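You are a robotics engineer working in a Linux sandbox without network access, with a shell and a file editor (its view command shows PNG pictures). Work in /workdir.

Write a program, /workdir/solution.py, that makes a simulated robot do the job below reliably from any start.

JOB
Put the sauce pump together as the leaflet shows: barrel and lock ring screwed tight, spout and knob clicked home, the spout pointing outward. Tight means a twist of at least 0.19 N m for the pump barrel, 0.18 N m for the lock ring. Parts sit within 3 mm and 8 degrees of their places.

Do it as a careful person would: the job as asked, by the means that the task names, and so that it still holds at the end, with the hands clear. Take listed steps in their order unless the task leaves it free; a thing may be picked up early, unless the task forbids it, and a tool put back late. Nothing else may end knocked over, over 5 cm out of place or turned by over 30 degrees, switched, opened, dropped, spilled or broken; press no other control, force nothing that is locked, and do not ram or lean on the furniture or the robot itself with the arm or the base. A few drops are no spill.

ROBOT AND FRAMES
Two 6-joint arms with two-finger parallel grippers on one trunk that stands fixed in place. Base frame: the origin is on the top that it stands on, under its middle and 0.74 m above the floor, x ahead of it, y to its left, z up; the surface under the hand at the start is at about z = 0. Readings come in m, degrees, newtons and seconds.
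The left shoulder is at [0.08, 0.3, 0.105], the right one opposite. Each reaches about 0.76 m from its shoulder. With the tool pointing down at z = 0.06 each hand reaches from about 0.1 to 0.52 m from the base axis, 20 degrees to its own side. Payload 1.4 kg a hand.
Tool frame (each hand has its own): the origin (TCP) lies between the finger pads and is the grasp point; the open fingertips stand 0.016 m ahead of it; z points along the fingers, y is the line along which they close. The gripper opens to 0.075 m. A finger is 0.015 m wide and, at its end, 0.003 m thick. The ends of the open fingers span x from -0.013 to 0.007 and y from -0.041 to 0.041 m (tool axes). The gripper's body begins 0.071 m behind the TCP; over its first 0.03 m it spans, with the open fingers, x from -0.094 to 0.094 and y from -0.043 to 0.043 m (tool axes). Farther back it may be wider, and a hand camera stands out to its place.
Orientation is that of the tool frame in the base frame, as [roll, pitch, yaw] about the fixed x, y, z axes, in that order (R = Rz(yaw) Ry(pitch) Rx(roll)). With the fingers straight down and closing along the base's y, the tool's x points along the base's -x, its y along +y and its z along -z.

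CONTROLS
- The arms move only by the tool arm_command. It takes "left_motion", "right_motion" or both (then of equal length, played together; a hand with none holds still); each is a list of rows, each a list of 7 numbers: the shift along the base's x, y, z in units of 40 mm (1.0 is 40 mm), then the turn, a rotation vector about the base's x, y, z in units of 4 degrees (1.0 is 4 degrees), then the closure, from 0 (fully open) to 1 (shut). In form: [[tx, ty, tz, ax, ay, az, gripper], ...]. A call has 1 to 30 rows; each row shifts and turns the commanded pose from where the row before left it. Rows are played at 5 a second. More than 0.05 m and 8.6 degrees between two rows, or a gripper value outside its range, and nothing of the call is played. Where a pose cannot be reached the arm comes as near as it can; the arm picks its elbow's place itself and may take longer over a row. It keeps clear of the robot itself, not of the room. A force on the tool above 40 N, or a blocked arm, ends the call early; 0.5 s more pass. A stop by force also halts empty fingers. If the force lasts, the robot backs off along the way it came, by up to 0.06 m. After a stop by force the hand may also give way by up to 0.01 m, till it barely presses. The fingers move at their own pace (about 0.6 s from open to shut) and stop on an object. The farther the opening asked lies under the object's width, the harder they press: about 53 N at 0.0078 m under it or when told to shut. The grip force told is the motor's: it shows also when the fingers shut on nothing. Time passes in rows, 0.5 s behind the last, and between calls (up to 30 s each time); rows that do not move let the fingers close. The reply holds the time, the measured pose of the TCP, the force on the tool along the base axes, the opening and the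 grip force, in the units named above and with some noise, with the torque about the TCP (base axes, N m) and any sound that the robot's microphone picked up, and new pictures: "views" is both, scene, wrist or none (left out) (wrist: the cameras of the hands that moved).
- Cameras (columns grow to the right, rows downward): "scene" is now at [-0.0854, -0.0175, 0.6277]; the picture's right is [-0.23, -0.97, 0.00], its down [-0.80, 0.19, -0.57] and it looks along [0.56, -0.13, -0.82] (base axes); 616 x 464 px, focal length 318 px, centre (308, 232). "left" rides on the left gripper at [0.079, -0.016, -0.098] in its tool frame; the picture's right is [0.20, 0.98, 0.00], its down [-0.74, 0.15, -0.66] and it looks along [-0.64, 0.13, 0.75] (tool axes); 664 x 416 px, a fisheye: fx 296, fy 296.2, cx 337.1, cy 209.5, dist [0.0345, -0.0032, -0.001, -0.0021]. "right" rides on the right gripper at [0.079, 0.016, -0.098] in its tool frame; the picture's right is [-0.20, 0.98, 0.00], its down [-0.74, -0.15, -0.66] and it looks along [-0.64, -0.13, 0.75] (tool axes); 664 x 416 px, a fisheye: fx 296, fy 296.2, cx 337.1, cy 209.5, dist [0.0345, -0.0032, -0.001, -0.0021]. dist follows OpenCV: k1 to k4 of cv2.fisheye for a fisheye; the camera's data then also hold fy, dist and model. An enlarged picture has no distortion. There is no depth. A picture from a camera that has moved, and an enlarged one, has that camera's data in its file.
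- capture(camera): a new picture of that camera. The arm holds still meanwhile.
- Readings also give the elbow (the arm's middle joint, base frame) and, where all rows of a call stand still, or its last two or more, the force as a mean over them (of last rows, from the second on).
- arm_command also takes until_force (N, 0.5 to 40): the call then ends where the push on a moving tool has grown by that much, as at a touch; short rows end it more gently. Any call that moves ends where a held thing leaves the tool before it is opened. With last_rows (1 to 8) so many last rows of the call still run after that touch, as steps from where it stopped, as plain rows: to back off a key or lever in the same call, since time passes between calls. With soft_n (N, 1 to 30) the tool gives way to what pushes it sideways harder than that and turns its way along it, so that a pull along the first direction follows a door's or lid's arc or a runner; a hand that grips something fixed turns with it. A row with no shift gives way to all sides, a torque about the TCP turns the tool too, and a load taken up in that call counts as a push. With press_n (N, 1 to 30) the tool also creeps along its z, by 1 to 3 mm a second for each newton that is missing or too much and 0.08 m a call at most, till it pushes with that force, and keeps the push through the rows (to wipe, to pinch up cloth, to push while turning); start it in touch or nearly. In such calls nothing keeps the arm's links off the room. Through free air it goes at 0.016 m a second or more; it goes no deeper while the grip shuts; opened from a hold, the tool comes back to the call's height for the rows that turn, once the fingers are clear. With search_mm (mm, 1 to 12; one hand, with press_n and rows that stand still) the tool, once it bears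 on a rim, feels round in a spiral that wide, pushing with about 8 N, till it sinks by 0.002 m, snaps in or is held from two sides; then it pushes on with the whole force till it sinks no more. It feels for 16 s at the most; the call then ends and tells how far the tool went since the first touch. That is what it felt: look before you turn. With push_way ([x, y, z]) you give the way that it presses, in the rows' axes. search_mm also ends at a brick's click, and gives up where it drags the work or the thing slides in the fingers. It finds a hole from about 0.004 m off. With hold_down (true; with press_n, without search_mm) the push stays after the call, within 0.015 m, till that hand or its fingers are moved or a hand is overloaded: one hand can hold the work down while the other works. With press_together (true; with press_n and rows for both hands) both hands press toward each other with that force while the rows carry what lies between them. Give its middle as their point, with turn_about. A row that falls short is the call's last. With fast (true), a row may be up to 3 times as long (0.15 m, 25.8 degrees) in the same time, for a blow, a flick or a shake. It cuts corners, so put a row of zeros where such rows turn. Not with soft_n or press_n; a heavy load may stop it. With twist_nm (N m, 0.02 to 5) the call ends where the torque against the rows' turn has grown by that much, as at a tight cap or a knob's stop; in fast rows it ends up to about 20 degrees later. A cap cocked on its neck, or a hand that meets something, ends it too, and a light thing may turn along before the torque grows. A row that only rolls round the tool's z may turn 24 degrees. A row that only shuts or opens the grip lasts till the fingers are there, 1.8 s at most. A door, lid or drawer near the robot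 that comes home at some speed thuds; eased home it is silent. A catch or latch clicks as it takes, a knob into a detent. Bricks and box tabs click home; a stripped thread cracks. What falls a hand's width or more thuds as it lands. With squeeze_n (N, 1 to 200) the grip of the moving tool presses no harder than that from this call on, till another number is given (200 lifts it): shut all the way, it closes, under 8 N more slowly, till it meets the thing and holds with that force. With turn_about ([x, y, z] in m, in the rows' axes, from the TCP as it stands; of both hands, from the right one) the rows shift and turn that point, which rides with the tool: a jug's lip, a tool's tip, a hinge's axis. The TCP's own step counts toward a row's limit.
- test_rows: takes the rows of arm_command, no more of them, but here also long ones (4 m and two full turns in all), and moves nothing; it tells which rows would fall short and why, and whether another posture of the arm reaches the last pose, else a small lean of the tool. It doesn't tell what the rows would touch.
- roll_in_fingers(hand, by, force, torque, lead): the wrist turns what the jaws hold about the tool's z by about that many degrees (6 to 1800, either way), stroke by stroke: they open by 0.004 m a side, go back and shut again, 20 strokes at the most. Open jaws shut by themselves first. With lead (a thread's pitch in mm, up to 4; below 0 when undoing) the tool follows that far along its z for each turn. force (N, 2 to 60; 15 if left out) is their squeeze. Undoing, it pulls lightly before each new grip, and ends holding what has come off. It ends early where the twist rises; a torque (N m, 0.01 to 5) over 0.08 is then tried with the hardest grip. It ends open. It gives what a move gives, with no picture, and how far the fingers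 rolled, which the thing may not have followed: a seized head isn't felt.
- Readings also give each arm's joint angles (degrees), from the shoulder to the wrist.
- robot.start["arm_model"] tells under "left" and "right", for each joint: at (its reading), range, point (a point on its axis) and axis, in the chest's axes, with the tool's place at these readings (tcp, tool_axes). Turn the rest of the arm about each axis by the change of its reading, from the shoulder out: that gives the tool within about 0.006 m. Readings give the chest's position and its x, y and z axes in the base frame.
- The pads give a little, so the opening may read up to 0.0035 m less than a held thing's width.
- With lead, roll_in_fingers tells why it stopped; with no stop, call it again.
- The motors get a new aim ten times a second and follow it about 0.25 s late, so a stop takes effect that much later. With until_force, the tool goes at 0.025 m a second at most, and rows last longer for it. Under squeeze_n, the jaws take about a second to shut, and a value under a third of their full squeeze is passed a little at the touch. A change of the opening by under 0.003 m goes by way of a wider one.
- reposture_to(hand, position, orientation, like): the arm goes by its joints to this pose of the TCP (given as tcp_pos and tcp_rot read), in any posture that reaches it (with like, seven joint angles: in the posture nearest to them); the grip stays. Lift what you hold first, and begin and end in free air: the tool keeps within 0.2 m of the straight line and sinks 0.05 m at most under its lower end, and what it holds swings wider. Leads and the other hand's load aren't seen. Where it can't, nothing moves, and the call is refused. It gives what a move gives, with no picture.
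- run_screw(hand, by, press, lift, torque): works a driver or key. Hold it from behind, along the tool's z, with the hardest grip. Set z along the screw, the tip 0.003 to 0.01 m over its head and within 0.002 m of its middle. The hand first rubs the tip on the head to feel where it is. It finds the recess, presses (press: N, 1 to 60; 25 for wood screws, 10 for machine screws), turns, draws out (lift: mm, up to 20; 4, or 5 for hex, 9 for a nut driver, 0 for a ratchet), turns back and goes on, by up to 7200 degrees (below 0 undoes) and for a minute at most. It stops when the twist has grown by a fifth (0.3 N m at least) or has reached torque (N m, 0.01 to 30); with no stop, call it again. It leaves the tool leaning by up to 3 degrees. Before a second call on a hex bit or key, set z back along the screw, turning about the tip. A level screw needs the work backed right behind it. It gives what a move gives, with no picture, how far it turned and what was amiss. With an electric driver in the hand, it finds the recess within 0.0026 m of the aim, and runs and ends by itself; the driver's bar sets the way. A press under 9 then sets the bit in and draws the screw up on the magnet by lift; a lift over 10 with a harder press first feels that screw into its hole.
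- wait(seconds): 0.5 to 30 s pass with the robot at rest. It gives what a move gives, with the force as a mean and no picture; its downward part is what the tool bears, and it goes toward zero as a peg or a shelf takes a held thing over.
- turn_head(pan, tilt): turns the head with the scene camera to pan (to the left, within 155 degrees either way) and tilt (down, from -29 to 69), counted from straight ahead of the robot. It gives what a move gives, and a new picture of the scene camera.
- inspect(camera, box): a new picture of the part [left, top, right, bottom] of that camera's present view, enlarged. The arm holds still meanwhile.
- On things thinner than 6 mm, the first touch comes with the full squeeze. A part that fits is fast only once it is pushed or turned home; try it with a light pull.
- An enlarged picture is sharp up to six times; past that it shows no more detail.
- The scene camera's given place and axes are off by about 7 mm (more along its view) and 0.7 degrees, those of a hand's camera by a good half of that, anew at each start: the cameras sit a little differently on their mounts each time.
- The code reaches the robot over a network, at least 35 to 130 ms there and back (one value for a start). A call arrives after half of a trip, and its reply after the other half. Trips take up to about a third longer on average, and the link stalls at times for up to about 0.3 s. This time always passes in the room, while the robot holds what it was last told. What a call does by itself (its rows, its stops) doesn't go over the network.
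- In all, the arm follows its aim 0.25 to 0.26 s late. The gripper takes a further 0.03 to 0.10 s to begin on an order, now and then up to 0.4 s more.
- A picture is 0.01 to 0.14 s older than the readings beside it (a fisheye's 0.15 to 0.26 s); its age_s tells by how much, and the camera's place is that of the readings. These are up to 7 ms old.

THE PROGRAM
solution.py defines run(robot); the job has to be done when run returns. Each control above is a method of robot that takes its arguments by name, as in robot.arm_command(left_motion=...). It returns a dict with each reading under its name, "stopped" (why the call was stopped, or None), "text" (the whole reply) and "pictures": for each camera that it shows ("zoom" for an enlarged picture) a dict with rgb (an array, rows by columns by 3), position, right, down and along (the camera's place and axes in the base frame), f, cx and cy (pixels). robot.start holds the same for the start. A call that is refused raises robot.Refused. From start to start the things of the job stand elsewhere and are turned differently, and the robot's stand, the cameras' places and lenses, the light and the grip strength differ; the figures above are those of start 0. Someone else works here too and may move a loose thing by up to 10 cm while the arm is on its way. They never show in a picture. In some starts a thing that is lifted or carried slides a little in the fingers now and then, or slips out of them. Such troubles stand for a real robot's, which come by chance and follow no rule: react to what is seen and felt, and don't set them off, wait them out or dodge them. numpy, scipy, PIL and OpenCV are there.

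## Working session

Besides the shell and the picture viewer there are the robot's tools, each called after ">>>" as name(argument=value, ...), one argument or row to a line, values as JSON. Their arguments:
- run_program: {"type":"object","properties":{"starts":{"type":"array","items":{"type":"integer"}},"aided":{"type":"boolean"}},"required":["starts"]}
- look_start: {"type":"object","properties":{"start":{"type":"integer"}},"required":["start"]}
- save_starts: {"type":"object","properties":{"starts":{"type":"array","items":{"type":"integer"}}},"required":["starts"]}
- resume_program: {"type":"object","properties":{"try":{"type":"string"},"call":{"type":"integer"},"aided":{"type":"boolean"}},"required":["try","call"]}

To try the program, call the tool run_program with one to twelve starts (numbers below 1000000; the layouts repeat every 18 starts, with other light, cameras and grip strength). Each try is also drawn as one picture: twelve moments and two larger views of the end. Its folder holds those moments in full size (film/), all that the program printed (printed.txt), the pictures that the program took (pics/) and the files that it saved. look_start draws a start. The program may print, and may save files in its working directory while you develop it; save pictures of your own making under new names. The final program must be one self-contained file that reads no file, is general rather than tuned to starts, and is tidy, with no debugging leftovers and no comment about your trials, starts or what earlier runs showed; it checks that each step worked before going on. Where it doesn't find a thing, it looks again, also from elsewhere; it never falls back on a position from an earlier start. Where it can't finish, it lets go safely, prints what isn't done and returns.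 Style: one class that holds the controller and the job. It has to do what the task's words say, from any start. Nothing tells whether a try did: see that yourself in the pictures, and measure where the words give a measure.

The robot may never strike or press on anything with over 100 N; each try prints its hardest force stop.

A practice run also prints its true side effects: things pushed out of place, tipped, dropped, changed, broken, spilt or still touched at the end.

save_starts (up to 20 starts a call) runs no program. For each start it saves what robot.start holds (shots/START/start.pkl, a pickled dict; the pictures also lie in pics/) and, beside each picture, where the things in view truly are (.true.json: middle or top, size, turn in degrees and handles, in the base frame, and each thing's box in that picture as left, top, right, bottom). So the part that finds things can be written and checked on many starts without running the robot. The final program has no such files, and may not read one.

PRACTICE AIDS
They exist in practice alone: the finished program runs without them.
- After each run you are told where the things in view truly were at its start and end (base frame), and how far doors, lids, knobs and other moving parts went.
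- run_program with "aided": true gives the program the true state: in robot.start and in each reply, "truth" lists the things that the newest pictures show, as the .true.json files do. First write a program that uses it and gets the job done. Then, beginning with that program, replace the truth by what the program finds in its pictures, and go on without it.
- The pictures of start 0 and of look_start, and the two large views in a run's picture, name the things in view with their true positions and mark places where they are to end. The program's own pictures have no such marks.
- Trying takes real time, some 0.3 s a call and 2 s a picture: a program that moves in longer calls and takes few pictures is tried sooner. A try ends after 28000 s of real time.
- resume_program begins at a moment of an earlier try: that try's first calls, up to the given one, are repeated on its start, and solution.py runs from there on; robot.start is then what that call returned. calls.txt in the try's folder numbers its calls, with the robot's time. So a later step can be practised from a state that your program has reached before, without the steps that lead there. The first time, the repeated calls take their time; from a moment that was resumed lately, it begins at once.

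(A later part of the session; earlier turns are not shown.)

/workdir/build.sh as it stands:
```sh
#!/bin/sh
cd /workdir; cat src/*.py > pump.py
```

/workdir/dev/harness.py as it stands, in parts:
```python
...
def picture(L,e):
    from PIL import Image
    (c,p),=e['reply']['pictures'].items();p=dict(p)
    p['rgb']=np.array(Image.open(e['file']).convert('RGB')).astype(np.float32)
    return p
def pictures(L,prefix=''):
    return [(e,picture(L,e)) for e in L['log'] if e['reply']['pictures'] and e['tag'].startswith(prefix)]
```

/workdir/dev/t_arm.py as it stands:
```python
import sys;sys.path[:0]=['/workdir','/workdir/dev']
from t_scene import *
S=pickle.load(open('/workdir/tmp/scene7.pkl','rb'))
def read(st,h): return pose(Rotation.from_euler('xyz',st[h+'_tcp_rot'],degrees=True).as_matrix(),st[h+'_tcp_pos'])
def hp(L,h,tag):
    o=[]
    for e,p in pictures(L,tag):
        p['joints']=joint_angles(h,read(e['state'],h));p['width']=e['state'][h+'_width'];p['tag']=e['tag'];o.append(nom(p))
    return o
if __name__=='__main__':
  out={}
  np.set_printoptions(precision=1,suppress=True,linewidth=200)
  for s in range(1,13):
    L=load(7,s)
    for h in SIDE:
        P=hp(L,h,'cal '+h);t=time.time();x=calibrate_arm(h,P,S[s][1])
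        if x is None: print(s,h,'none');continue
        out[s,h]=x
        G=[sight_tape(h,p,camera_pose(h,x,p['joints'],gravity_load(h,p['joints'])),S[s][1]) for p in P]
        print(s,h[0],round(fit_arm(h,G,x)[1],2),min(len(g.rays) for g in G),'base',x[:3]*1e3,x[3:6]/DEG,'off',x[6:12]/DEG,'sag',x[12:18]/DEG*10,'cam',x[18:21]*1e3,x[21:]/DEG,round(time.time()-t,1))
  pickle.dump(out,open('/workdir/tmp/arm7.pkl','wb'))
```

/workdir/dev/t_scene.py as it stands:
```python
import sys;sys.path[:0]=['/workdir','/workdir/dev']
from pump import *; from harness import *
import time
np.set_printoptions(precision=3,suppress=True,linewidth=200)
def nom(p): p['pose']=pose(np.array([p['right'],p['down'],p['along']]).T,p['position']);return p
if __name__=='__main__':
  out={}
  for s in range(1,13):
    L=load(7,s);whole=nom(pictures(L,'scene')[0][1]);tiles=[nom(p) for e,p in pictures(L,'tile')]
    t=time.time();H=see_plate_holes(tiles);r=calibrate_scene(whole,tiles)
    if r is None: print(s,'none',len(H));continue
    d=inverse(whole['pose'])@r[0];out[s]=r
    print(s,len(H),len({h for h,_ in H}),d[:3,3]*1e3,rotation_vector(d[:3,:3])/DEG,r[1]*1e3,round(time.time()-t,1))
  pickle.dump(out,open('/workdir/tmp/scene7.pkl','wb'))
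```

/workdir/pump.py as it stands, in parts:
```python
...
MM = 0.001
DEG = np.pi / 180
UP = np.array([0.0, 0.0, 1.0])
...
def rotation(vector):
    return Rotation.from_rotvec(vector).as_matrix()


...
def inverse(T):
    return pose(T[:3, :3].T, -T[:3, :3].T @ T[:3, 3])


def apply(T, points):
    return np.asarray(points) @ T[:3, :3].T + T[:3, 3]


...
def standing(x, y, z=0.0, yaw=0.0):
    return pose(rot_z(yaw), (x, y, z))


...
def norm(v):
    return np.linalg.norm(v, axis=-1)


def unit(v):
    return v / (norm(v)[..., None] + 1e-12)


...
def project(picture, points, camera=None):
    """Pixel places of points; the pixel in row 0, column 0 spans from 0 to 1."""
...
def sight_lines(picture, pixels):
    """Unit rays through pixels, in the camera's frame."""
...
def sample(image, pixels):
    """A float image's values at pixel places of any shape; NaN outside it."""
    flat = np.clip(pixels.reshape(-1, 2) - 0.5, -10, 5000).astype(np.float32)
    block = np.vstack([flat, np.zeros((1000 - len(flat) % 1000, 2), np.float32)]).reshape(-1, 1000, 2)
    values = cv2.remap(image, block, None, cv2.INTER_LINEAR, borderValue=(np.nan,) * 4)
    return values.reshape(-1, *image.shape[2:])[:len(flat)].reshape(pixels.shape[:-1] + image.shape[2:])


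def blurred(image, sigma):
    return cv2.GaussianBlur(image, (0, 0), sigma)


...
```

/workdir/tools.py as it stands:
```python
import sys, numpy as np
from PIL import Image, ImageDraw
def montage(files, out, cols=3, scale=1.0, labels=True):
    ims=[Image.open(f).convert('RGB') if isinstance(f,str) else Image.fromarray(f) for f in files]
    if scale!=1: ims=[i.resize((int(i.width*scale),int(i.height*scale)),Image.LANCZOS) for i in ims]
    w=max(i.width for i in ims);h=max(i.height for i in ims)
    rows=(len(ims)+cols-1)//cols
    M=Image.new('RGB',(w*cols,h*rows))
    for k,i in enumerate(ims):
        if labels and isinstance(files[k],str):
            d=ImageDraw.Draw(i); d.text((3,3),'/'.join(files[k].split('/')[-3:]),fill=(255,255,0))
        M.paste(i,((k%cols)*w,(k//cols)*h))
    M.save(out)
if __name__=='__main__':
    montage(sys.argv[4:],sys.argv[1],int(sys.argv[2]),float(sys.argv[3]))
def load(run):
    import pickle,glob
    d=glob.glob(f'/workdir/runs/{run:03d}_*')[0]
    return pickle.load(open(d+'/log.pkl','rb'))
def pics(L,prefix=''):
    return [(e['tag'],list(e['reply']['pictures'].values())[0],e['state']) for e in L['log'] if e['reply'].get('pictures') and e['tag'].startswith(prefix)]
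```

View /workdir/tmp/a.png

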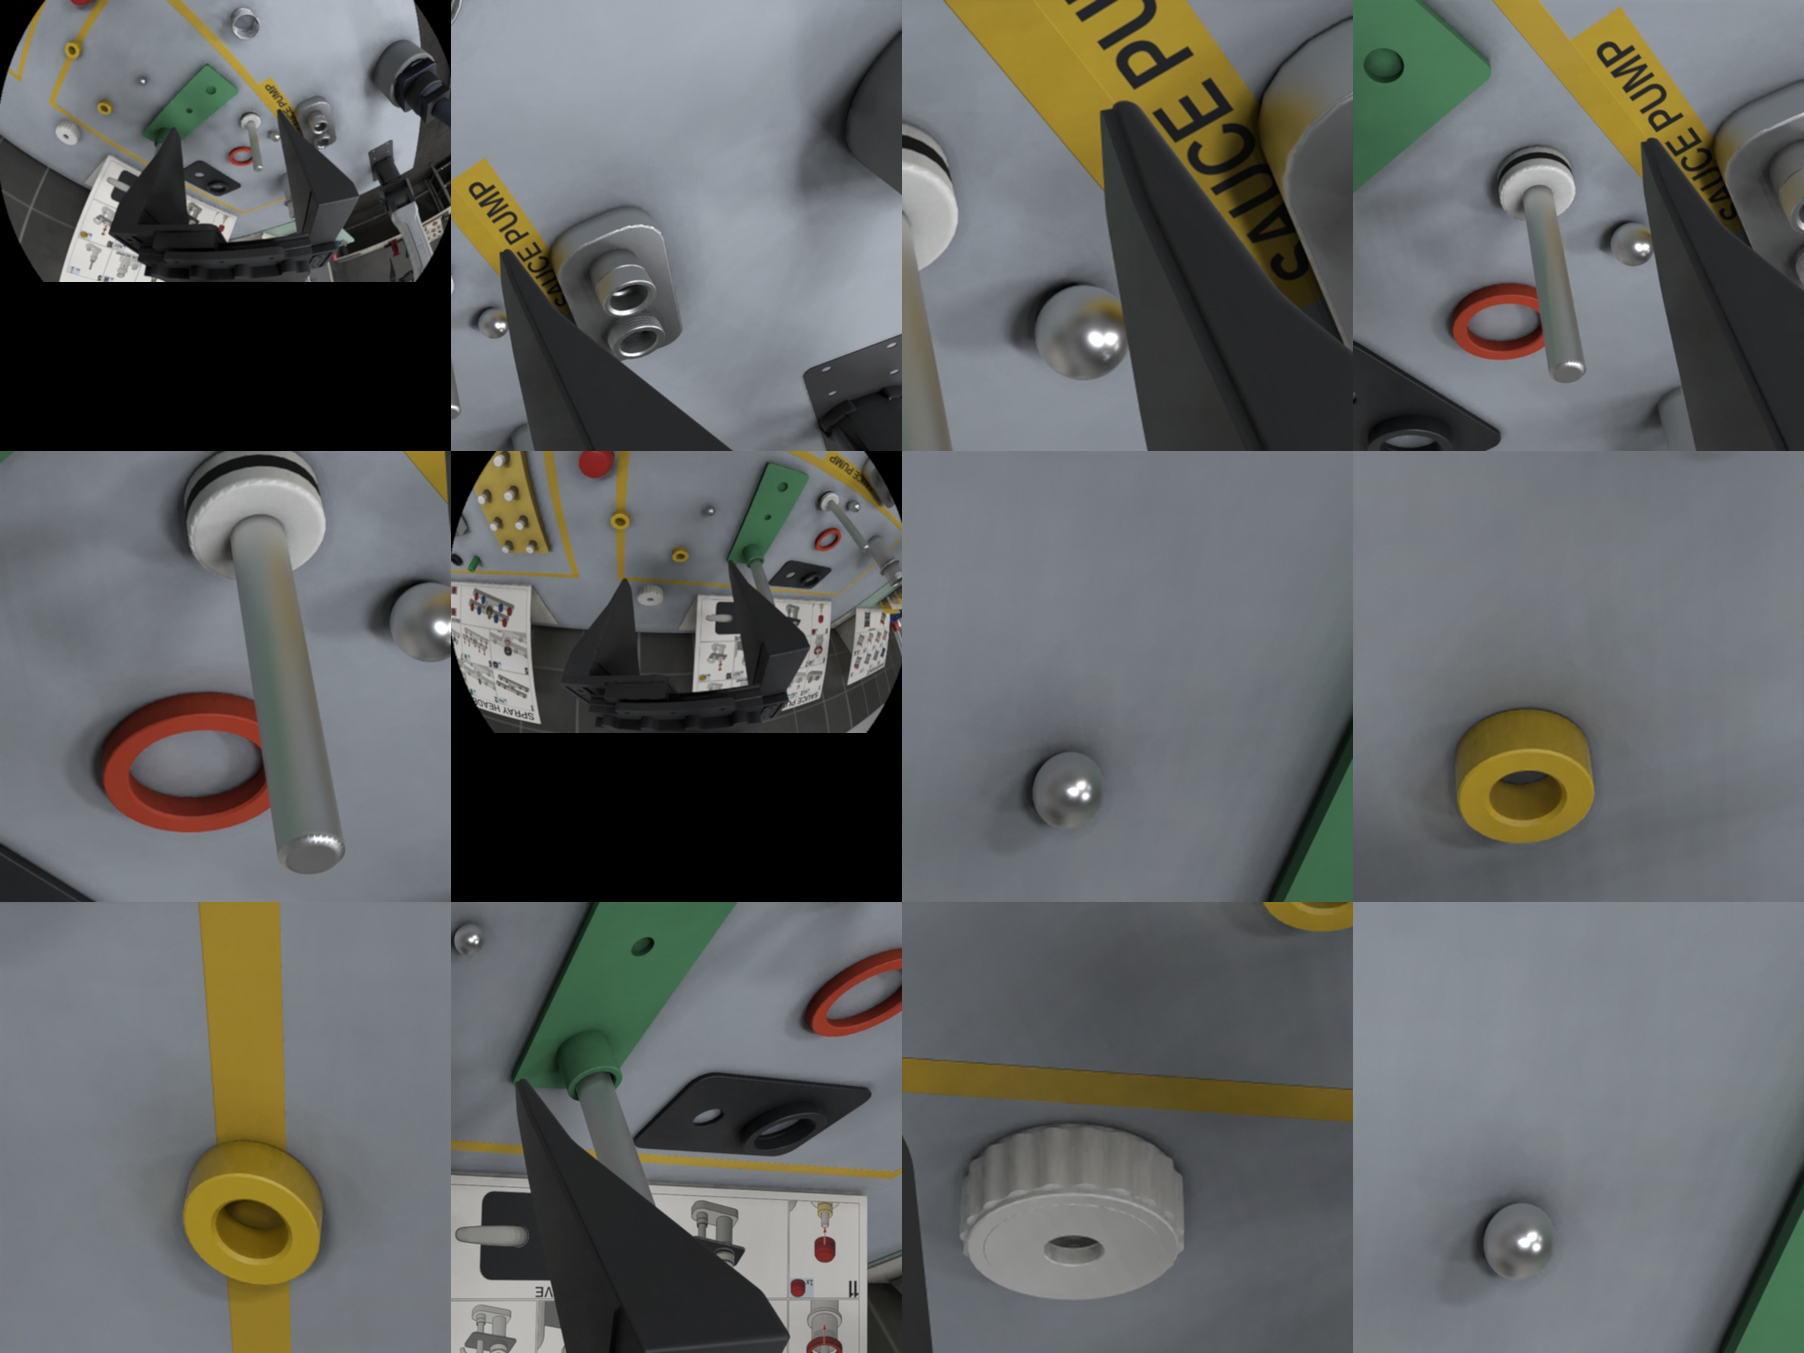

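```bash
cd /workdir && rm -f tmp/a.png && python3 - <<'E'
import sys;sys.path[:0]=['/workdir','/workdir/dev']
from t_arm import *
from tools import montage
ims=[]
for name,ss in (('valve foot',(1,4,8)),('pump barrel',(5,8,11)),('spout tube',(1,4,9)),('plunger',(11,)),('return spring',(1,)),('plunger knob',(1,))):
  for s in ss:
    L=load(7,s);tr=[t for t in pictures(L,'scene')[0][0]['reply']['truth'] if t['name']==name][0]
    p=[p for e,p in pictures(L,'S '+name) if e['tag']=='S '+name][0];p['pose']=S[s][0]
    c=project(p,tr['centre']);k=max(tr['size'])*p['f']/norm(p['pose'][:3,3]-tr['centre'])*0.68
    M=np.array([[225/k,0,225-c[0]*225/k],[0,225/k,225-c[1]*225/k]])
    ims.append(cv2.warpAffine(p['rgb'],M,(450,450),flags=cv2.INTER_CUBIC).clip(0,255).astype(np.uint8));print(name,s,tr)
montage(ims,'tmp/a.png',4,1)
E
```

```text
valve foot 1 {'name': 'valve foot', 'centre': [0.092, 0.024, 0.022], 'size': [0.112, 0.056, 0.044], 'yaw': -84.0, 'tilt': 0, 'foot_top_z': [0.0, 0.044]}
valve foot 4 {'name': 'valve foot', 'centre': [0.258, 0.014, 0.022], 'size': [0.112, 0.056, 0.044], 'yaw': 73.0, 'tilt': 0, 'foot_top_z': [0.0, 0.044]}
valve foot 8 {'name': 'valve foot', 'centre': [0.316, 0.172, 0.022], 'size': [0.112, 0.056, 0.044], 'yaw': -11.0, 'tilt': 0, 'foot_top_z': [0.0, 0.044]}
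pump barrel 5 {'name': 'pump barrel', 'centre': [0.281, 0.173, 0.05], 'size': [0.05, 0.05, 0.1], 'yaw': -167.0, 'tilt': 0, 'foot_top_z': [0.0, 0.1]}
pump barrel 8 {'name': 'pump barrel', 'centre': [0.154, 0.129, 0.05], 'size': [0.05, 0.05, 0.1], 'yaw': 124.0, 'tilt': 0, 'foot_top_z': [0.0, 0.1]}
pump barrel 11 {'name': 'pump barrel', 'centre': [0.505, 0.251, 0.05], 'size': [0.05, 0.05, 0.1], 'yaw': 27.0, 'tilt': 0, 'foot_top_z': [0.0, 0.1]}
spout tube 1 {'name': 'spout tube', 'centre': [0.398, 0.028, 0.068], 'size': [0.07, 0.018, 0.129], 'yaw': 37.0, 'tilt': 2, 'foot_top_z': [0.002, 0.134]}
spout tube 4 {'name': 'spout tube', 'centre': [0.331, -0.173, 0.068], 'size': [0.07, 0.018, 0.129], 'yaw': 1.0, 'tilt': 2, 'foot_top_z': [0.002, 0.134]}
spout tube 9 {'name': 'spout tube', 'centre': [0.345, -0.256, 0.068], 'size': [0.07, 0.018, 0.129], 'yaw': 14.0, 'tilt': 2, 'foot_top_z': [0.002, 0.134]}
plunger 11 {'name': 'plunger', 'centre': [0.148, 0.163, 0.05], 'size': [0.03, 0.03, 0.099], 'yaw': 94.0, 'tilt': 0, 'foot_top_z': [0.0, 0.099]}
return spring 1 {'name': 'return spring', 'centre': [0.324, 0.254, 0.018], 'size': [0.029, 0.029, 0.036], 'yaw': 120.0, 'tilt': 0, 'foot_top_z': [0.0, 0.036]}
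plunger knob 1 {'name': 'plunger knob', 'centre': [0.312, 0.147, 0.012], 'size': [0.034, 0.034, 0.023], 'yaw': -10.0, 'tilt': 0, 'foot_top_z': [0.0, 0.023]}
```

View /workdir/tmp/a.png

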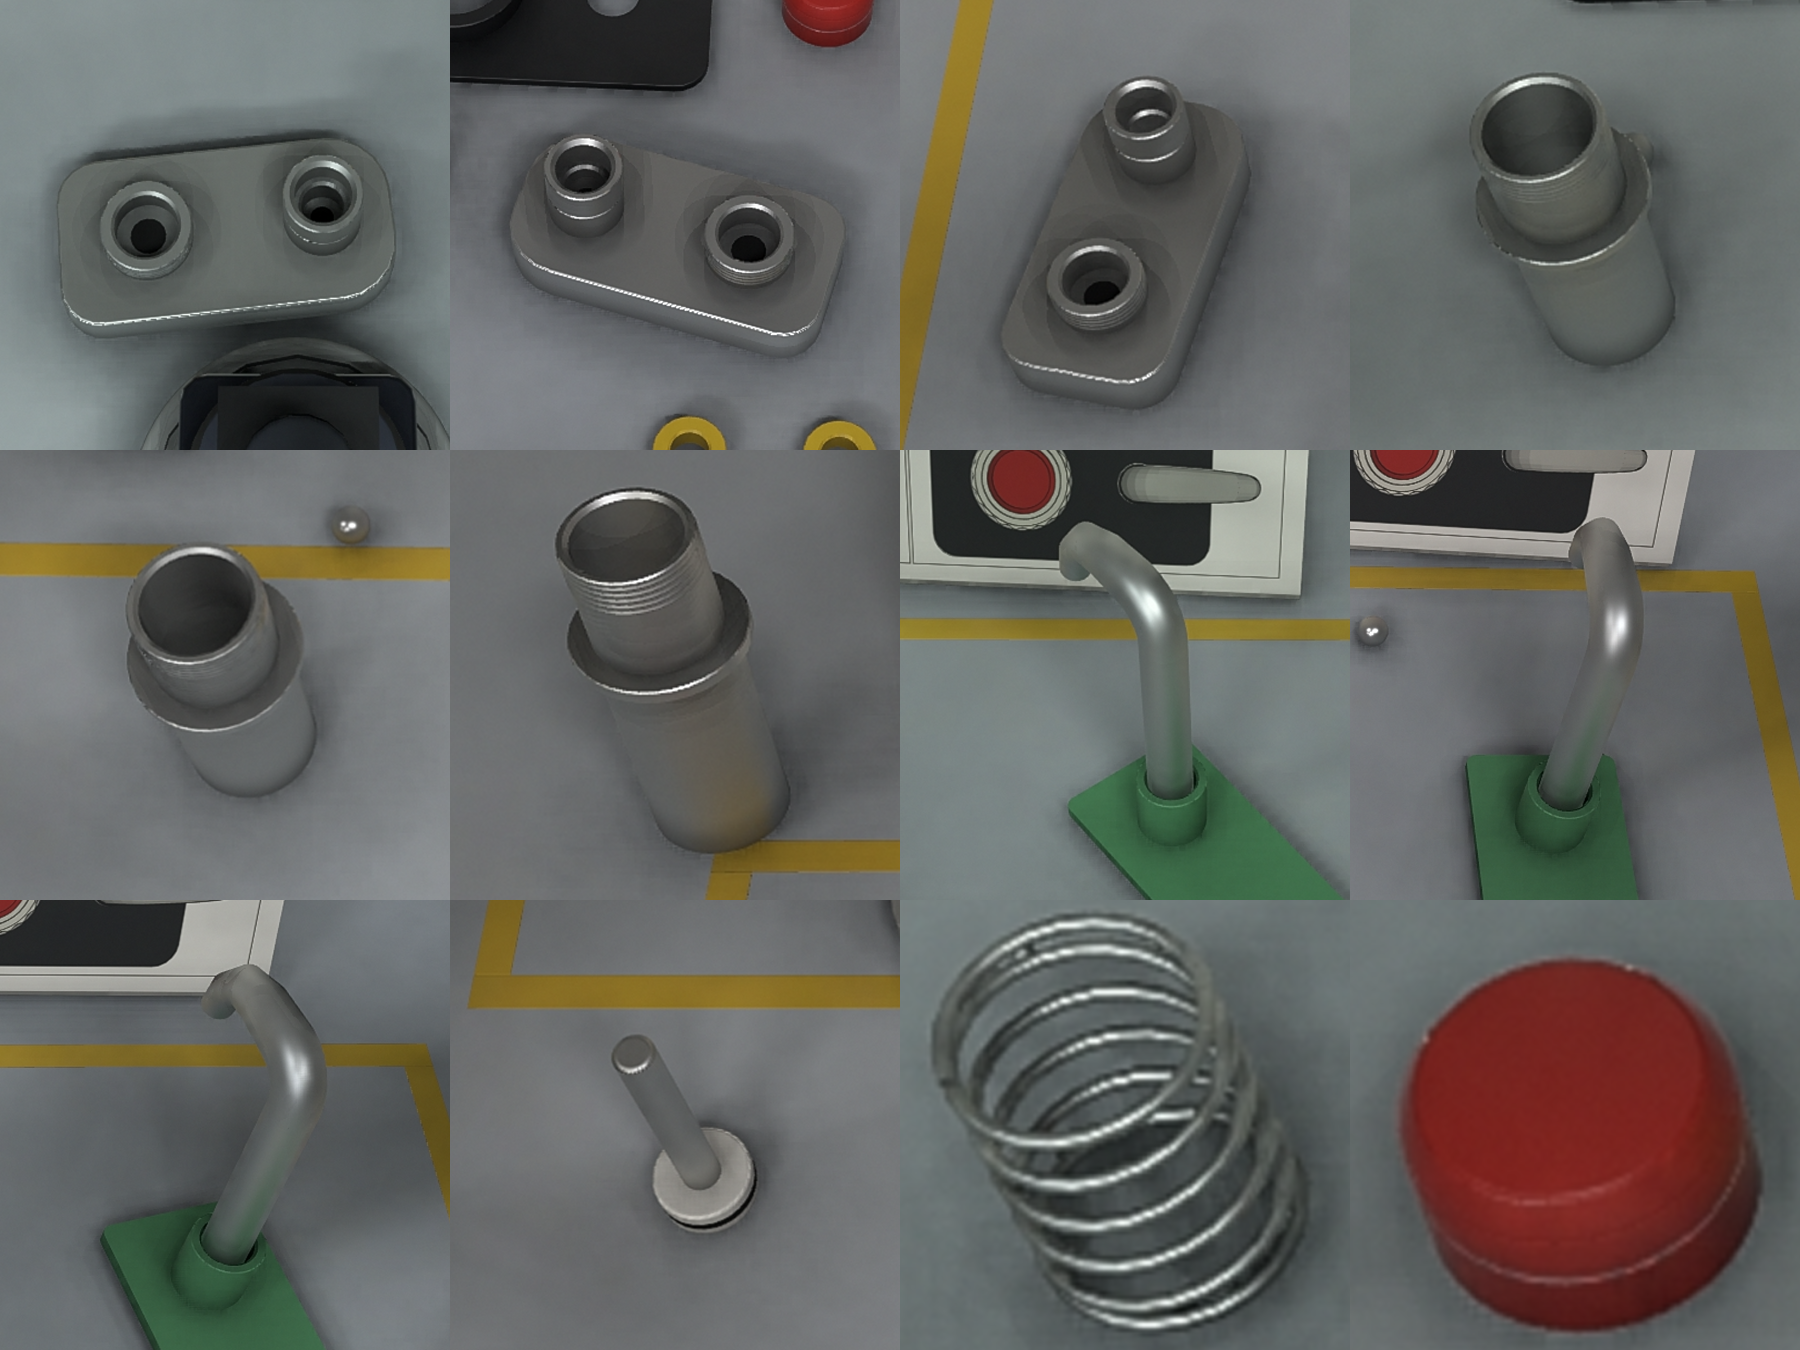

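```bash
cd /workdir && cat > src/30_shapes.py <<'E'


# ---------------------------------------------------------------- shapes

Block = namedtuple("Block", "radius low high x half edges")
Shape = namedtuple("Shape", "colour blocks bores pipe", defaults=((), (), None))


def block(radius, low, high, edges="", x=0, half=(0, 0)):
    """An upright cylinder, or a plate with round corners, in mm. Its edges that show in pictures
    are named by letters: t for top, b for bottom, s for sides."""
    return Block(radius * MM, low * MM, high * MM, x * MM, np.array(half) * MM, edges)


def pipe(*knots):
    """A bent rod in the x-z plane through knots (x, z, radius) in mm, as a chain of balls."""
    knots = np.array(knots) * MM
    run = np.r_[0, np.cumsum(norm(np.diff(knots[:, :2], axis=0)))]
    x, z, radius = (np.interp(np.linspace(0, run[-1], int(run[-1] / 0.003) + 1), run, k) for k in knots.T)
    return np.c_[x, 0 * x, z, radius]


def block_distance(b, points):
    out_x, out_y = np.abs(points[..., 0] - b.x) - b.half[0], np.abs(points[..., 1]) - b.half[1]
    side = np.hypot(np.maximum(out_x, 0), np.maximum(out_y, 0)) - b.radius
    end = np.maximum(b.low - points[..., 2], points[..., 2] - b.high)
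    return np.hypot(np.maximum(side, 0), np.maximum(end, 0)) + np.minimum(np.maximum(side, end), 0)


def distance(shape, points):
    """How far points, given in the shape's frame, lie outside it; below 0 inside."""
    d = np.full(points.shape[:-1], 1.0)
    for b in shape.blocks:
        d = np.minimum(d, block_distance(b, points))
    for b in shape.bores:
        d = np.maximum(d, -block_distance(b._replace(low=b.low - MM, high=b.high + MM), points))
    if shape.pipe is not None:
        squares = (points ** 2).sum(-1)[..., None] - 2 * points @ shape.pipe[:, :3].T + (shape.pipe[:, :3] ** 2).sum(1)
        d = np.minimum(d, (np.sqrt(np.abs(squares)) - shape.pipe[:, 3]).min(-1))
    return d


def rim(b, z, spacing):
    """Points and tangents round a block at height z."""
    count = 4 * max(5, int(np.pi * b.radius / 2 / spacing)) if not b.half.any() else 4 * max(1, int(b.radius / spacing))
    angles = (np.arange(count) + 0.5) * 2 * np.pi / count
    out = np.c_[np.cos(angles), np.sin(angles)]
    points, normals = [np.sign(out) * b.half + b.radius * out], [out]
    for axis, side in product((0, 1), (-1, 1)):
        run = np.arange(spacing / 2 - b.half[1 - axis], b.half[1 - axis], spacing)[:, None]
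        normals.append(np.tile(side * np.eye(2)[axis], (len(run), 1)))
        points.append(normals[-1] * (b.half + b.radius) + run * np.eye(2)[1 - axis])
    points, normals = np.vstack(points) + (b.x, 0), np.vstack(normals)
    return np.c_[points, np.full(len(points), z)], np.c_[-normals[:, 1], normals[:, 0], np.zeros(len(points))]


def flanks(b, eye, spacing):
    """The upright lines along which a block's side turns away from the eye."""
    heights = np.arange(b.low + spacing / 2, b.high, spacing)
    for corner, side in product(product((-1, 1), repeat=2), (-1, 1)):
        centre = b.half * corner + (b.x, 0)
        to_eye = eye[:2] - centre
        angle = np.arctan2(to_eye[1], to_eye[0]) + side * np.arccos(min(b.radius / norm(to_eye), 1))
        out = np.array([np.cos(angle), np.sin(angle)])
        if (out * corner > 0).all():
            yield np.c_[np.tile(centre + b.radius * out, (len(heights), 1)), heights], np.tile(UP, (len(heights), 1))


def pipe_outline(chain, eye):
    centres, radii = chain[:, :3], chain[:, 3:]
    if len(chain) == 1:
        view = unit(eye - centres[0])
        across = unit(np.cross(view, (0.3, 1, 0)))
        out = rotation(np.linspace(0, 2 * np.pi, 40, endpoint=False)[:, None] * view) @ across
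        return [(centres + radii * out, np.cross(view, out))]
    along = unit(np.gradient(centres, axis=0))
    return [(centres + side * radii * unit(np.cross(along, eye - centres)), along) for side in (-1, 1)]


def sight_steps(points, eye):
    return points[:, None] + unit(eye - points)[:, None] * np.r_[1:30:1.5, 30:150:3][:, None] * MM


def outline(shape, eye, spacing=0.0025):
    """Points and tangents of the shape's edges that are seen from eye, all in the shape's frame."""
    lines = [] if shape.pipe is None else pipe_outline(shape.pipe, eye)
    for b in (*shape.blocks, *shape.bores):
        lines += [rim(b, z, spacing) for letter, z in (("t", b.high), ("b", b.low)) if letter in b.edges]
        lines += flanks(b, eye, spacing) if "s" in b.edges else []
    points, tangents = (np.vstack(column) for column in zip(*lines))
    seen = (distance(shape, sight_steps(points, eye)).min(1) > -0.2 * MM) & (np.abs(distance(shape, points)) < 0.5 * MM)
    return points[seen], tangents[seen]
E
cat > src/35_parts.py <<'E'


# Each part stands on z = 0 with its main axis through the origin.
SHAPES = {
    "foot": Shape("steel", [block(14, 0, 20, "tb", 30, (42, 14)), block(14.5, 20, 34, "ts"), block(12.5, 20, 44, "ts", 58)],
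                  [block(10.5, 20, 34, "t"), block(9.5, 20, 44, "t", 58)]),
    "large ball": Shape("steel", pipe=pipe((0, 9.5, 9.5))),
    "small ball": Shape("steel", pipe=pipe((0, 6.5, 6.5))),
    "barrel": Shape("steel", [block(19, 0, 66, "bs"), block(25, 66, 70, "t"), block(18.5, 70, 100, "ts")],
                    [block(15.5, 0, 100, "t")]),
    "spring": Shape("steel", [block(14.5, 0, 36, "tbs")], [block(12.5, 0, 36, "t")]),
    "plunger": Shape("white", [block(15, 0, 14, "tb"), block(5.5, 14, 99, "ts")]),
    "gasket": Shape("red", [block(26, 0, 8, "tbs")], [block(19.5, 0, 8, "tb")]),
    "lid": Shape("black", [block(8, 0, 4, "tb", 25, (62, 32)), block(25, 4, 14, "t")],
                 [block(19.5, 0, 14, "tb"), block(9.5, 0, 4, "tb", 58)]),
    "ring": Shape("white", [block(25, 0, 19, "tbs")], [block(6, 0, 19, "t")]),
    "collar": Shape("yellow", [block(12, 0, 10, "tbs")], [block(6.5, 0, 10, "tb")]),
    "knob": Shape("red", [block(17, 0, 20, "tbs")]),
    "stand": Shape("green", [block(13, 6, 34, "ts"), block(4, 0, 6, "tb", -65, (81, 26))], [block(10, 6, 34, "t")]),
    "spout": Shape("steel", pipe=pipe((0, 5, 8), (0, 100, 8), (8, 115, 7.5), (25, 123, 7), (45, 120, 6.5), (55, 105, 6))),
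}
E
cat > src/40_vision.py <<'E'


# ---------------------------------------------------------------- finding shapes in pictures

def edge_field(rgb, sigma):
    """For each pixel, the doubled direction of its edge as a vector whose length tends to 1."""
    smooth = blurred(rgb, sigma)
    level = (smooth.mean(-1, keepdims=True) + 30) / 130
    gx, gy = (cv2.Sobel(smooth, -1, k, 1 - k, scale=1 / 8) / level for k in (1, 0))
    xx, xy, yy = (gx * gx).mean(-1), (gx * gy).mean(-1), (gy * gy).mean(-1)
    return np.dstack([xx - yy, 2 * xy]) / (xx + yy + (1.8 / sigma) ** 2)[..., None]


def edge_normals(picture, points, tangents):
    pixels = project(picture, points)
    along = unit(project(picture, points + 1e-4 * tangents) - pixels)
    return pixels, np.stack([-along[..., 1], along[..., 0]], -1)


def agreement(field, pixels, normals):
    """From -1 to 1: how well the picture's edges run across these normals at these pixels."""
    doubled = np.stack([normals[..., 0] ** 2 - normals[..., 1] ** 2, 2 * normals[..., 0] * normals[..., 1]], -1)
    return np.nan_to_num((sample(field, pixels) * doubled).sum(-1))


def pixels_per_metre(picture, point):
    return picture["f"] / norm(point - picture["pose"][:3, 3])


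def nearest_edges(picture, points, tangents, reach):
    """Rays to the edges next to outline points, and weights from 0 to 1 for how plain these are."""
    pixels, normals = edge_normals(picture, points, tangents)
    span = max(2.0, reach * pixels_per_metre(picture, points.mean(0)))
    step = max(0.5, span / 8)
    offsets = np.arange(-10, 11) * step
    strips = sample(blurred(picture["rgb"], max(0.8, step)), pixels[:, None] + offsets[:, None] * normals[:, None])
    slope = norm(strips[:, 2:] - strips[:, :-2]) / (strips[:, 1:-1].mean(-1) + 30) * 40 / min(step, 1)
    slope = np.nan_to_num(slope)
    left, middle, right = slope[:, :-2], slope[:, 1:-1], slope[:, 2:]
    plain = np.where((middle > left) & (middle >= right), middle / (middle + 3), 0)
    best = np.arange(len(points)), np.argmax(plain * np.exp(-(offsets[2:-2] / span) ** 2), 1)
    peak = 0.5 * (left - right)[best] / np.minimum((left - 2 * middle + right)[best], -1e-6)
    found = pixels + (offsets[2:-2][best[1]] + step * np.clip(peak, -0.5, 0.5))[:, None] * normals
    return sight_lines(picture, found), plain[best] ** 2
E
./build.sh; cat > dev/t_dims.py <<'E'
import sys;sys.path[:0]=['/workdir','/workdir/dev']
from t_arm import *
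from tools import montage
TRUE={'foot':'valve foot','large ball':'large ball','small ball':'small ball','barrel':'pump barrel','spring':'return spring','plunger':'plunger','gasket':'lid gasket','lid':'pump lid','ring':'lock ring','collar':'portion collar','knob':'plunger knob','stand':'drying block','spout':'spout tube'}
OFF={'foot':-0.030,'lid':-0.025,'stand':0.065,'spout':-0.026}
LL={s:load(7,s) for s in range(1,13)}
def data(name,starts=range(1,13)):
    for s in starts:
        L=LL[s];trs=[t for t in [e for e in L['log'] if e['tag']=='scene'][0]['reply']['truth'] if t['name']==TRUE[name]]
        es=[e for e in L['log'] if e['tag']=='S '+TRUE[name] and e['reply']['pictures']]
        for tr,e in zip(trs,es):
            p=picture(L,e);p['pose']=S[s][0]
            yield s,p,standing(*tr['centre'][:2],0,tr['yaw']*DEG)@standing(OFF.get(name,0),0),tr
def draw(p,shape,T,size=450,mark=True):
    P,_=outline(shape,apply(inverse(T),p['pose'][:3,3]));u=project(p,apply(T,P));c=(u.max(0)+u.min(0))/2;k=np.ptp(u,axis=0).max()*0.62
    a=size/2/k;M=np.array([[a,0,size/2-(c[0]-.5)*a-.5],[0,a,size/2-(c[1]-.5)*a-.5]])
    im=cv2.warpAffine(p['rgb'],M,(size,size),flags=cv2.INTER_CUBIC).clip(0,255).astype(np.uint8)
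    if mark:
      for v in (u-c)*a+size/2-.5: cv2.circle(im,tuple(int(x*16) for x in v),14,(0,255,255),-1,cv2.LINE_AA,4)
    return im
if __name__=='__main__':
    ims=[]
    for name in SHAPES:
        if name=='small ball':continue
        s,p,T,tr=next(data(name,[4,5]));ims.append(draw(p,SHAPES[name],T))
        if name=='stand':print(tr)
    montage(ims,'/workdir/tmp/a.png',4,1)
E
rm -f tmp/a.png; python3 dev/t_dims.py
```

```text
Traceback (most recent call last):
  File "/workdir/dev/t_dims.py", line 25, in <module>
    s,p,T,tr=next(data(name,[4,5]));ims.append(draw(p,SHAPES[name],T))
             ~~~~^^^^^^^^^^^^^^^^^^
StopIteration
```

```bash
cd /workdir && python3 - <<'E'
import sys;sys.path[:0]=['/workdir','/workdir/dev']
from t_dims import *
L=LL[4];print([e['tag'] for e in L['log'] if e['tag'].startswith('S ') and e['reply']['pictures']])
for t in [e for e in L['log'] if e['tag']=='scene'][0]['reply']['truth']:print(t)
import json
for s in (1,4,9):
  print([ (t['name'],t['centre'],t['size'],t['yaw']) for t in json.load(open(glob.glob(f'shots/{s}/pics/*scene.true.json')[0])) if 'block' in t['name']] if 0 else glob.glob(f'shots/{s}/pics/*'))
E
```

```text
['S valve foot', 'S large ball', 'S small ball', 'S return spring', 'S plunger', 'S lid gasket', 'S pump lid', 'S portion collar', 'S portion collar', 'S pump barrel', 'S spout tube', 'S lock ring', 'S plunger knob']
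{'name': 'valve foot', 'centre': [0.258, 0.014, 0.022], 'size': [0.112, 0.056, 0.044], 'yaw': 73.0, 'tilt': 0, 'foot_top_z': [0.0, 0.044]}
{'name': 'large ball', 'centre': [0.181, -0.294, 0.01], 'size': [0.019, 0.019, 0.019], 'yaw': -118.0, 'tilt': 0, 'foot_top_z': [0.0, 0.019]}
{'name': 'small ball', 'centre': [0.399, -0.11, 0.007], 'size': [0.013, 0.013, 0.013], 'yaw': 90.0, 'tilt': 0, 'foot_top_z': [0.0, 0.013]}
{'name': 'return spring', 'centre': [0.29, 0.111, 0.018], 'size': [0.029, 0.029, 0.036], 'yaw': 134.0, 'tilt': 0, 'foot_top_z': [0.0, 0.036]}
{'name': 'plunger', 'centre': [0.384, 0.287, 0.05], 'size': [0.03, 0.03, 0.099], 'yaw': -32.0, 'tilt': 0, 'foot_top_z': [0.0, 0.099]}
{'name': 'lid gasket', 'centre': [0.201, 0.212, 0.004], 'size': [0.052, 0.052, 0.008], 'yaw': 65.0, 'tilt': 0, 'foot_top_z': [0.0, 0.008]}
{'name': 'pump lid', 'centre': [0.369, 0.072, 0.007], 'size': [0.14, 0.08, 0.014], 'yaw': -92.0, 'tilt': 0, 'foot_top_z': [0.0, 0.014]}
{'name': 'portion collar', 'centre': [0.18, -0.041, 0.005], 'size': [0.024, 0.024, 0.01], 'yaw': -172.0, 'tilt': 0, 'foot_top_z': [0.0, 0.01]}
{'name': 'portion collar', 'centre': [0.181, 0.008, 0.005], 'size': [0.024, 0.024, 0.01], 'yaw': 122.0, 'tilt': 0, 'foot_top_z': [0.0, 0.01]}
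{'name': 'pump barrel', 'centre': [0.292, 0.219, 0.05], 'size': [0.05, 0.05, 0.1], 'yaw': 48.0, 'tilt': 0, 'foot_top_z': [0.0, 0.1]}
{'name': 'spout tube', 'centre': [0.331, -0.173, 0.068], 'size': [0.07, 0.018, 0.129], 'yaw': 1.0, 'tilt': 2, 'foot_top_z': [0.002, 0.134]}
{'name': 'lock ring', 'centre': [0.003, -0.127, 0.009], 'size': [0.05, 0.05, 0.019], 'yaw': 60.0, 'tilt': 0, 'foot_top_z': [0.0, 0.019]}
{'name': 'plunger knob', 'centre': [0.364, -0.041, 0.012], 'size': [0.034, 0.034, 0.023], 'yaw': -44.0, 'tilt': 0, 'foot_top_z': [0.0, 0.023]}
{'name': 'jet strainer', 'centre': [0.209, -0.447, 0.016], 'size': [0.012, 0.012, 0.024], 'yaw': 90.0, 'tilt': 0, 'foot_top_z': [0.004, 0.028]}
{'name': 'jet strainer', 'centre': [0.209, -0.403, 0.016], 'size': [0.012, 0.012, 0.024], 'yaw': 90.0, 'tilt': 0, 'foot_top_z': [0.004, 0.028]}
{'name': 'jet strainer', 'centre': [0.253, -0.447, 0.016], 'size': [0.012, 0.012, 0.024], 'yaw': 90.0, 'tilt': 0, 'foot_top_z': [0.004, 0.028]}
['shots/1/pics/000_scene.png', 'shots/1/pics/000_left.json', 'shots/1/pics/000_left.png', 'shots/1/pics/000_scene.json', 'shots/1/pics/000_scene.true.json', 'shots/1/pics/000_right.true.json', 'shots/1/pics/000_right.png', 'shots/1/pics/000_left.true.json', 'shots/1/pics/000_right.json']
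['shots/4/pics/000_scene.png', 'shots/4/pics/000_left.json', 'shots/4/pics/000_left.png', 'shots/4/pics/000_scene.json', 'shots/4/pics/000_scene.true.json', 'shots/4/pics/000_right.true.json', 'shots/4/pics/000_right.png', 'shots/4/pics/000_left.true.json', 'shots/4/pics/000_right.json']
['shots/9/pics/000_scene.png', 'shots/9/pics/000_left.json', 'shots/9/pics/000_left.png', 'shots/9/pics/000_scene.json', 'shots/9/pics/000_scene.true.json', 'shots/9/pics/000_right.true.json', 'shots/9/pics/000_right.png', 'shots/9/pics/000_left.true.json', 'shots/9/pics/000_right.json']
```

```bash
cd /workdir && sed -i "s/'stand':'drying block'/'stand':'spout tube'/; s/'stand':0.065/'stand':-0.026/" dev/t_dims.py && rm -f tmp/a.png; python3 dev/t_dims.py
```

```text
{'name': 'spout tube', 'centre': [0.331, -0.173, 0.068], 'size': [0.07, 0.018, 0.129], 'yaw': 1.0, 'tilt': 2, 'foot_top_z': [0.002, 0.134]}
```

View /workdir/tmp/a.png

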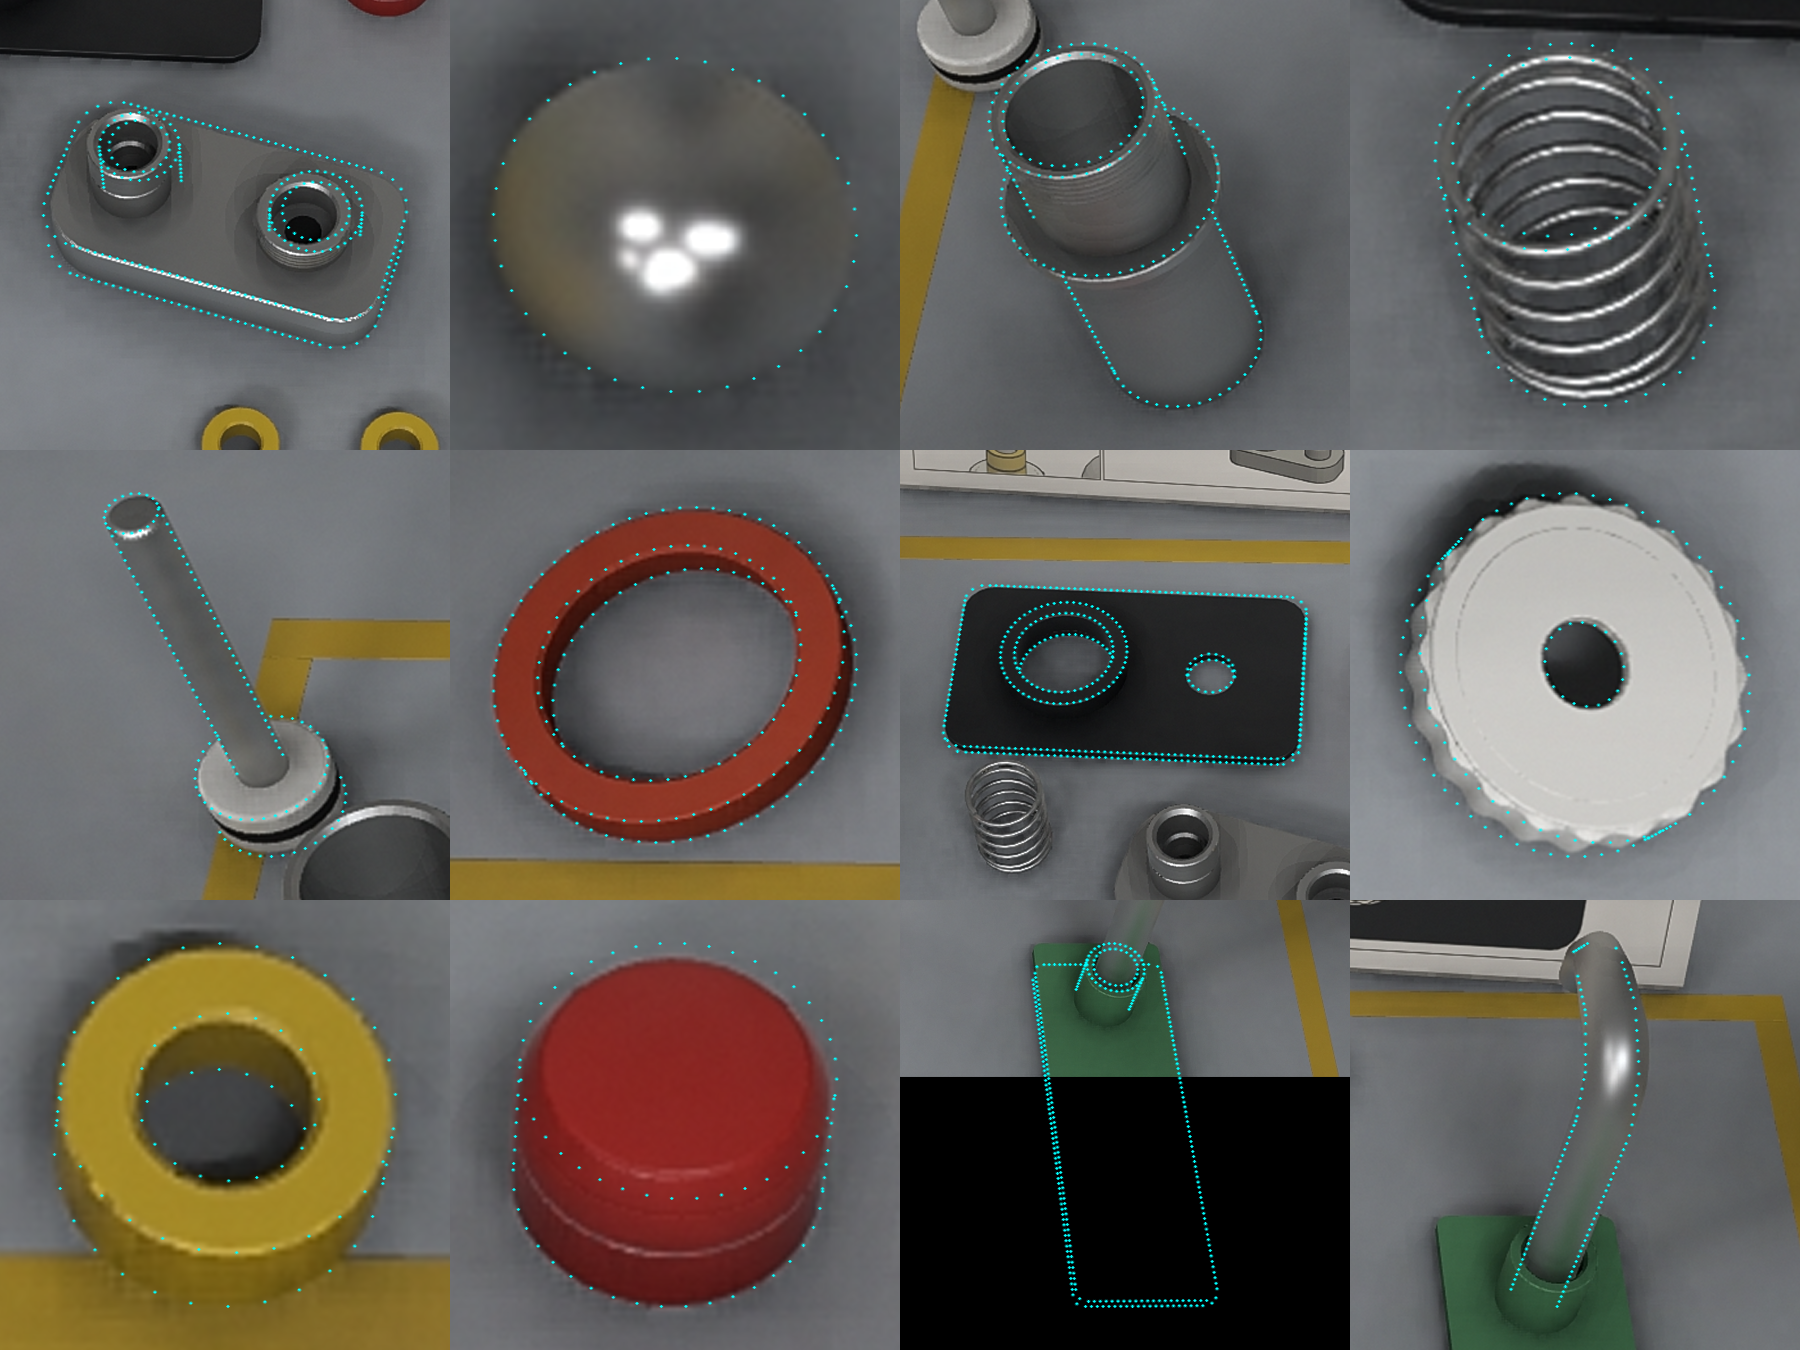

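```bash
cd /workdir && python3 - <<'E'
s=open('dev/t_dims2.py').read()
s=s.replace("sr=12.5,sh=44,si=9.5","sr=12,sh=43,si=9.5").replace("dict(cx=28)","dict(cx=26,sx=58,H=16,br=15,bh=28.3)").replace("(2.4,1,0.5,0.25)","(1,0.7,0.5,0.25)")
s=s.replace("lambda r=14,h=35,ri=12.5:Shape('steel',[block(r,0,h,'tbs')],[block(ri,0,h,'t')])","lambda r=14.2,h=35,ri=12.6,l=0.7:Shape('steel',[block(r,h-.5,h,'t'),block(r,l,l+.5,'b')],[block(ri,0,h,'t')])")
open('dev/t_dims2.py','w').write(s)
E
python3 dev/t_dims2.py foot barrel plunger & python3 dev/t_dims2.py spring lid gasket; wait
```

```text
spring {'r': 11.75, 'h': 34.05, 'ri': 12.35, 'l': -0.47} off [0. 0. 0.] [0. 0. 0.] 0.45
foot {'R': 14.18, 'H': 16.25, 'cx': 26.01, 'hx': 42, 'hy': 14, 'br': 14.94, 'bh': 28.36, 'bi': 10.44, 'sx': 57.0, 'sr': 12.05, 'sh': 42.45, 'si': 9.88} off [ 0.346  0.036 -0.   ] [0.272 0.307 0.   ] 0.49
barrel {'r': 19.88, 'fh': 68.45, 'fr': 24.63, 'nr': 18.5, 'h': 99.11, 'ri': 15.38} off [-0.234 -0.241 -0.   ] [0.302 0.248 0.   ] 0.49
plunger {'r': 14.69, 'h': 12.25, 'rr': 5.94, 'H': 97.25} off [0.215 0.081 0.   ] [0.258 0.233 0.   ] 0.5
numpy/_core/fromnumeric.py:3860: RuntimeWarning: Mean of empty slice.
  return _methods._mean(a, axis=axis, dtype=dtype,
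numpy/_core/_methods.py:144: RuntimeWarning: invalid value encountered in divide
  ret = ret.dtype.type(ret / rcount)
Traceback (most recent call last):
  File "/workdir/dev/t_dims2.py", line 38, in <module>
    for k in (0,3,7): ims.append(draw(D[k][1],f(**par),Ts[k]))
                                 ~~~~^^^^^^^^^^^^^^^^^^^^^^^^
  File "/workdir/dev/t_dims.py", line 15, in draw
    P,_=outline(shape,apply(inverse(T),p['pose'][:3,3]));u=project(p,apply(T,P));c=(u.max(0)+u.min(0))/2;k=np.ptp(u,axis=0).max()*0.62
                                                                                    ~~~~~^^^
ValueError: zero-size array to reduction operation maximum which has no identity
```

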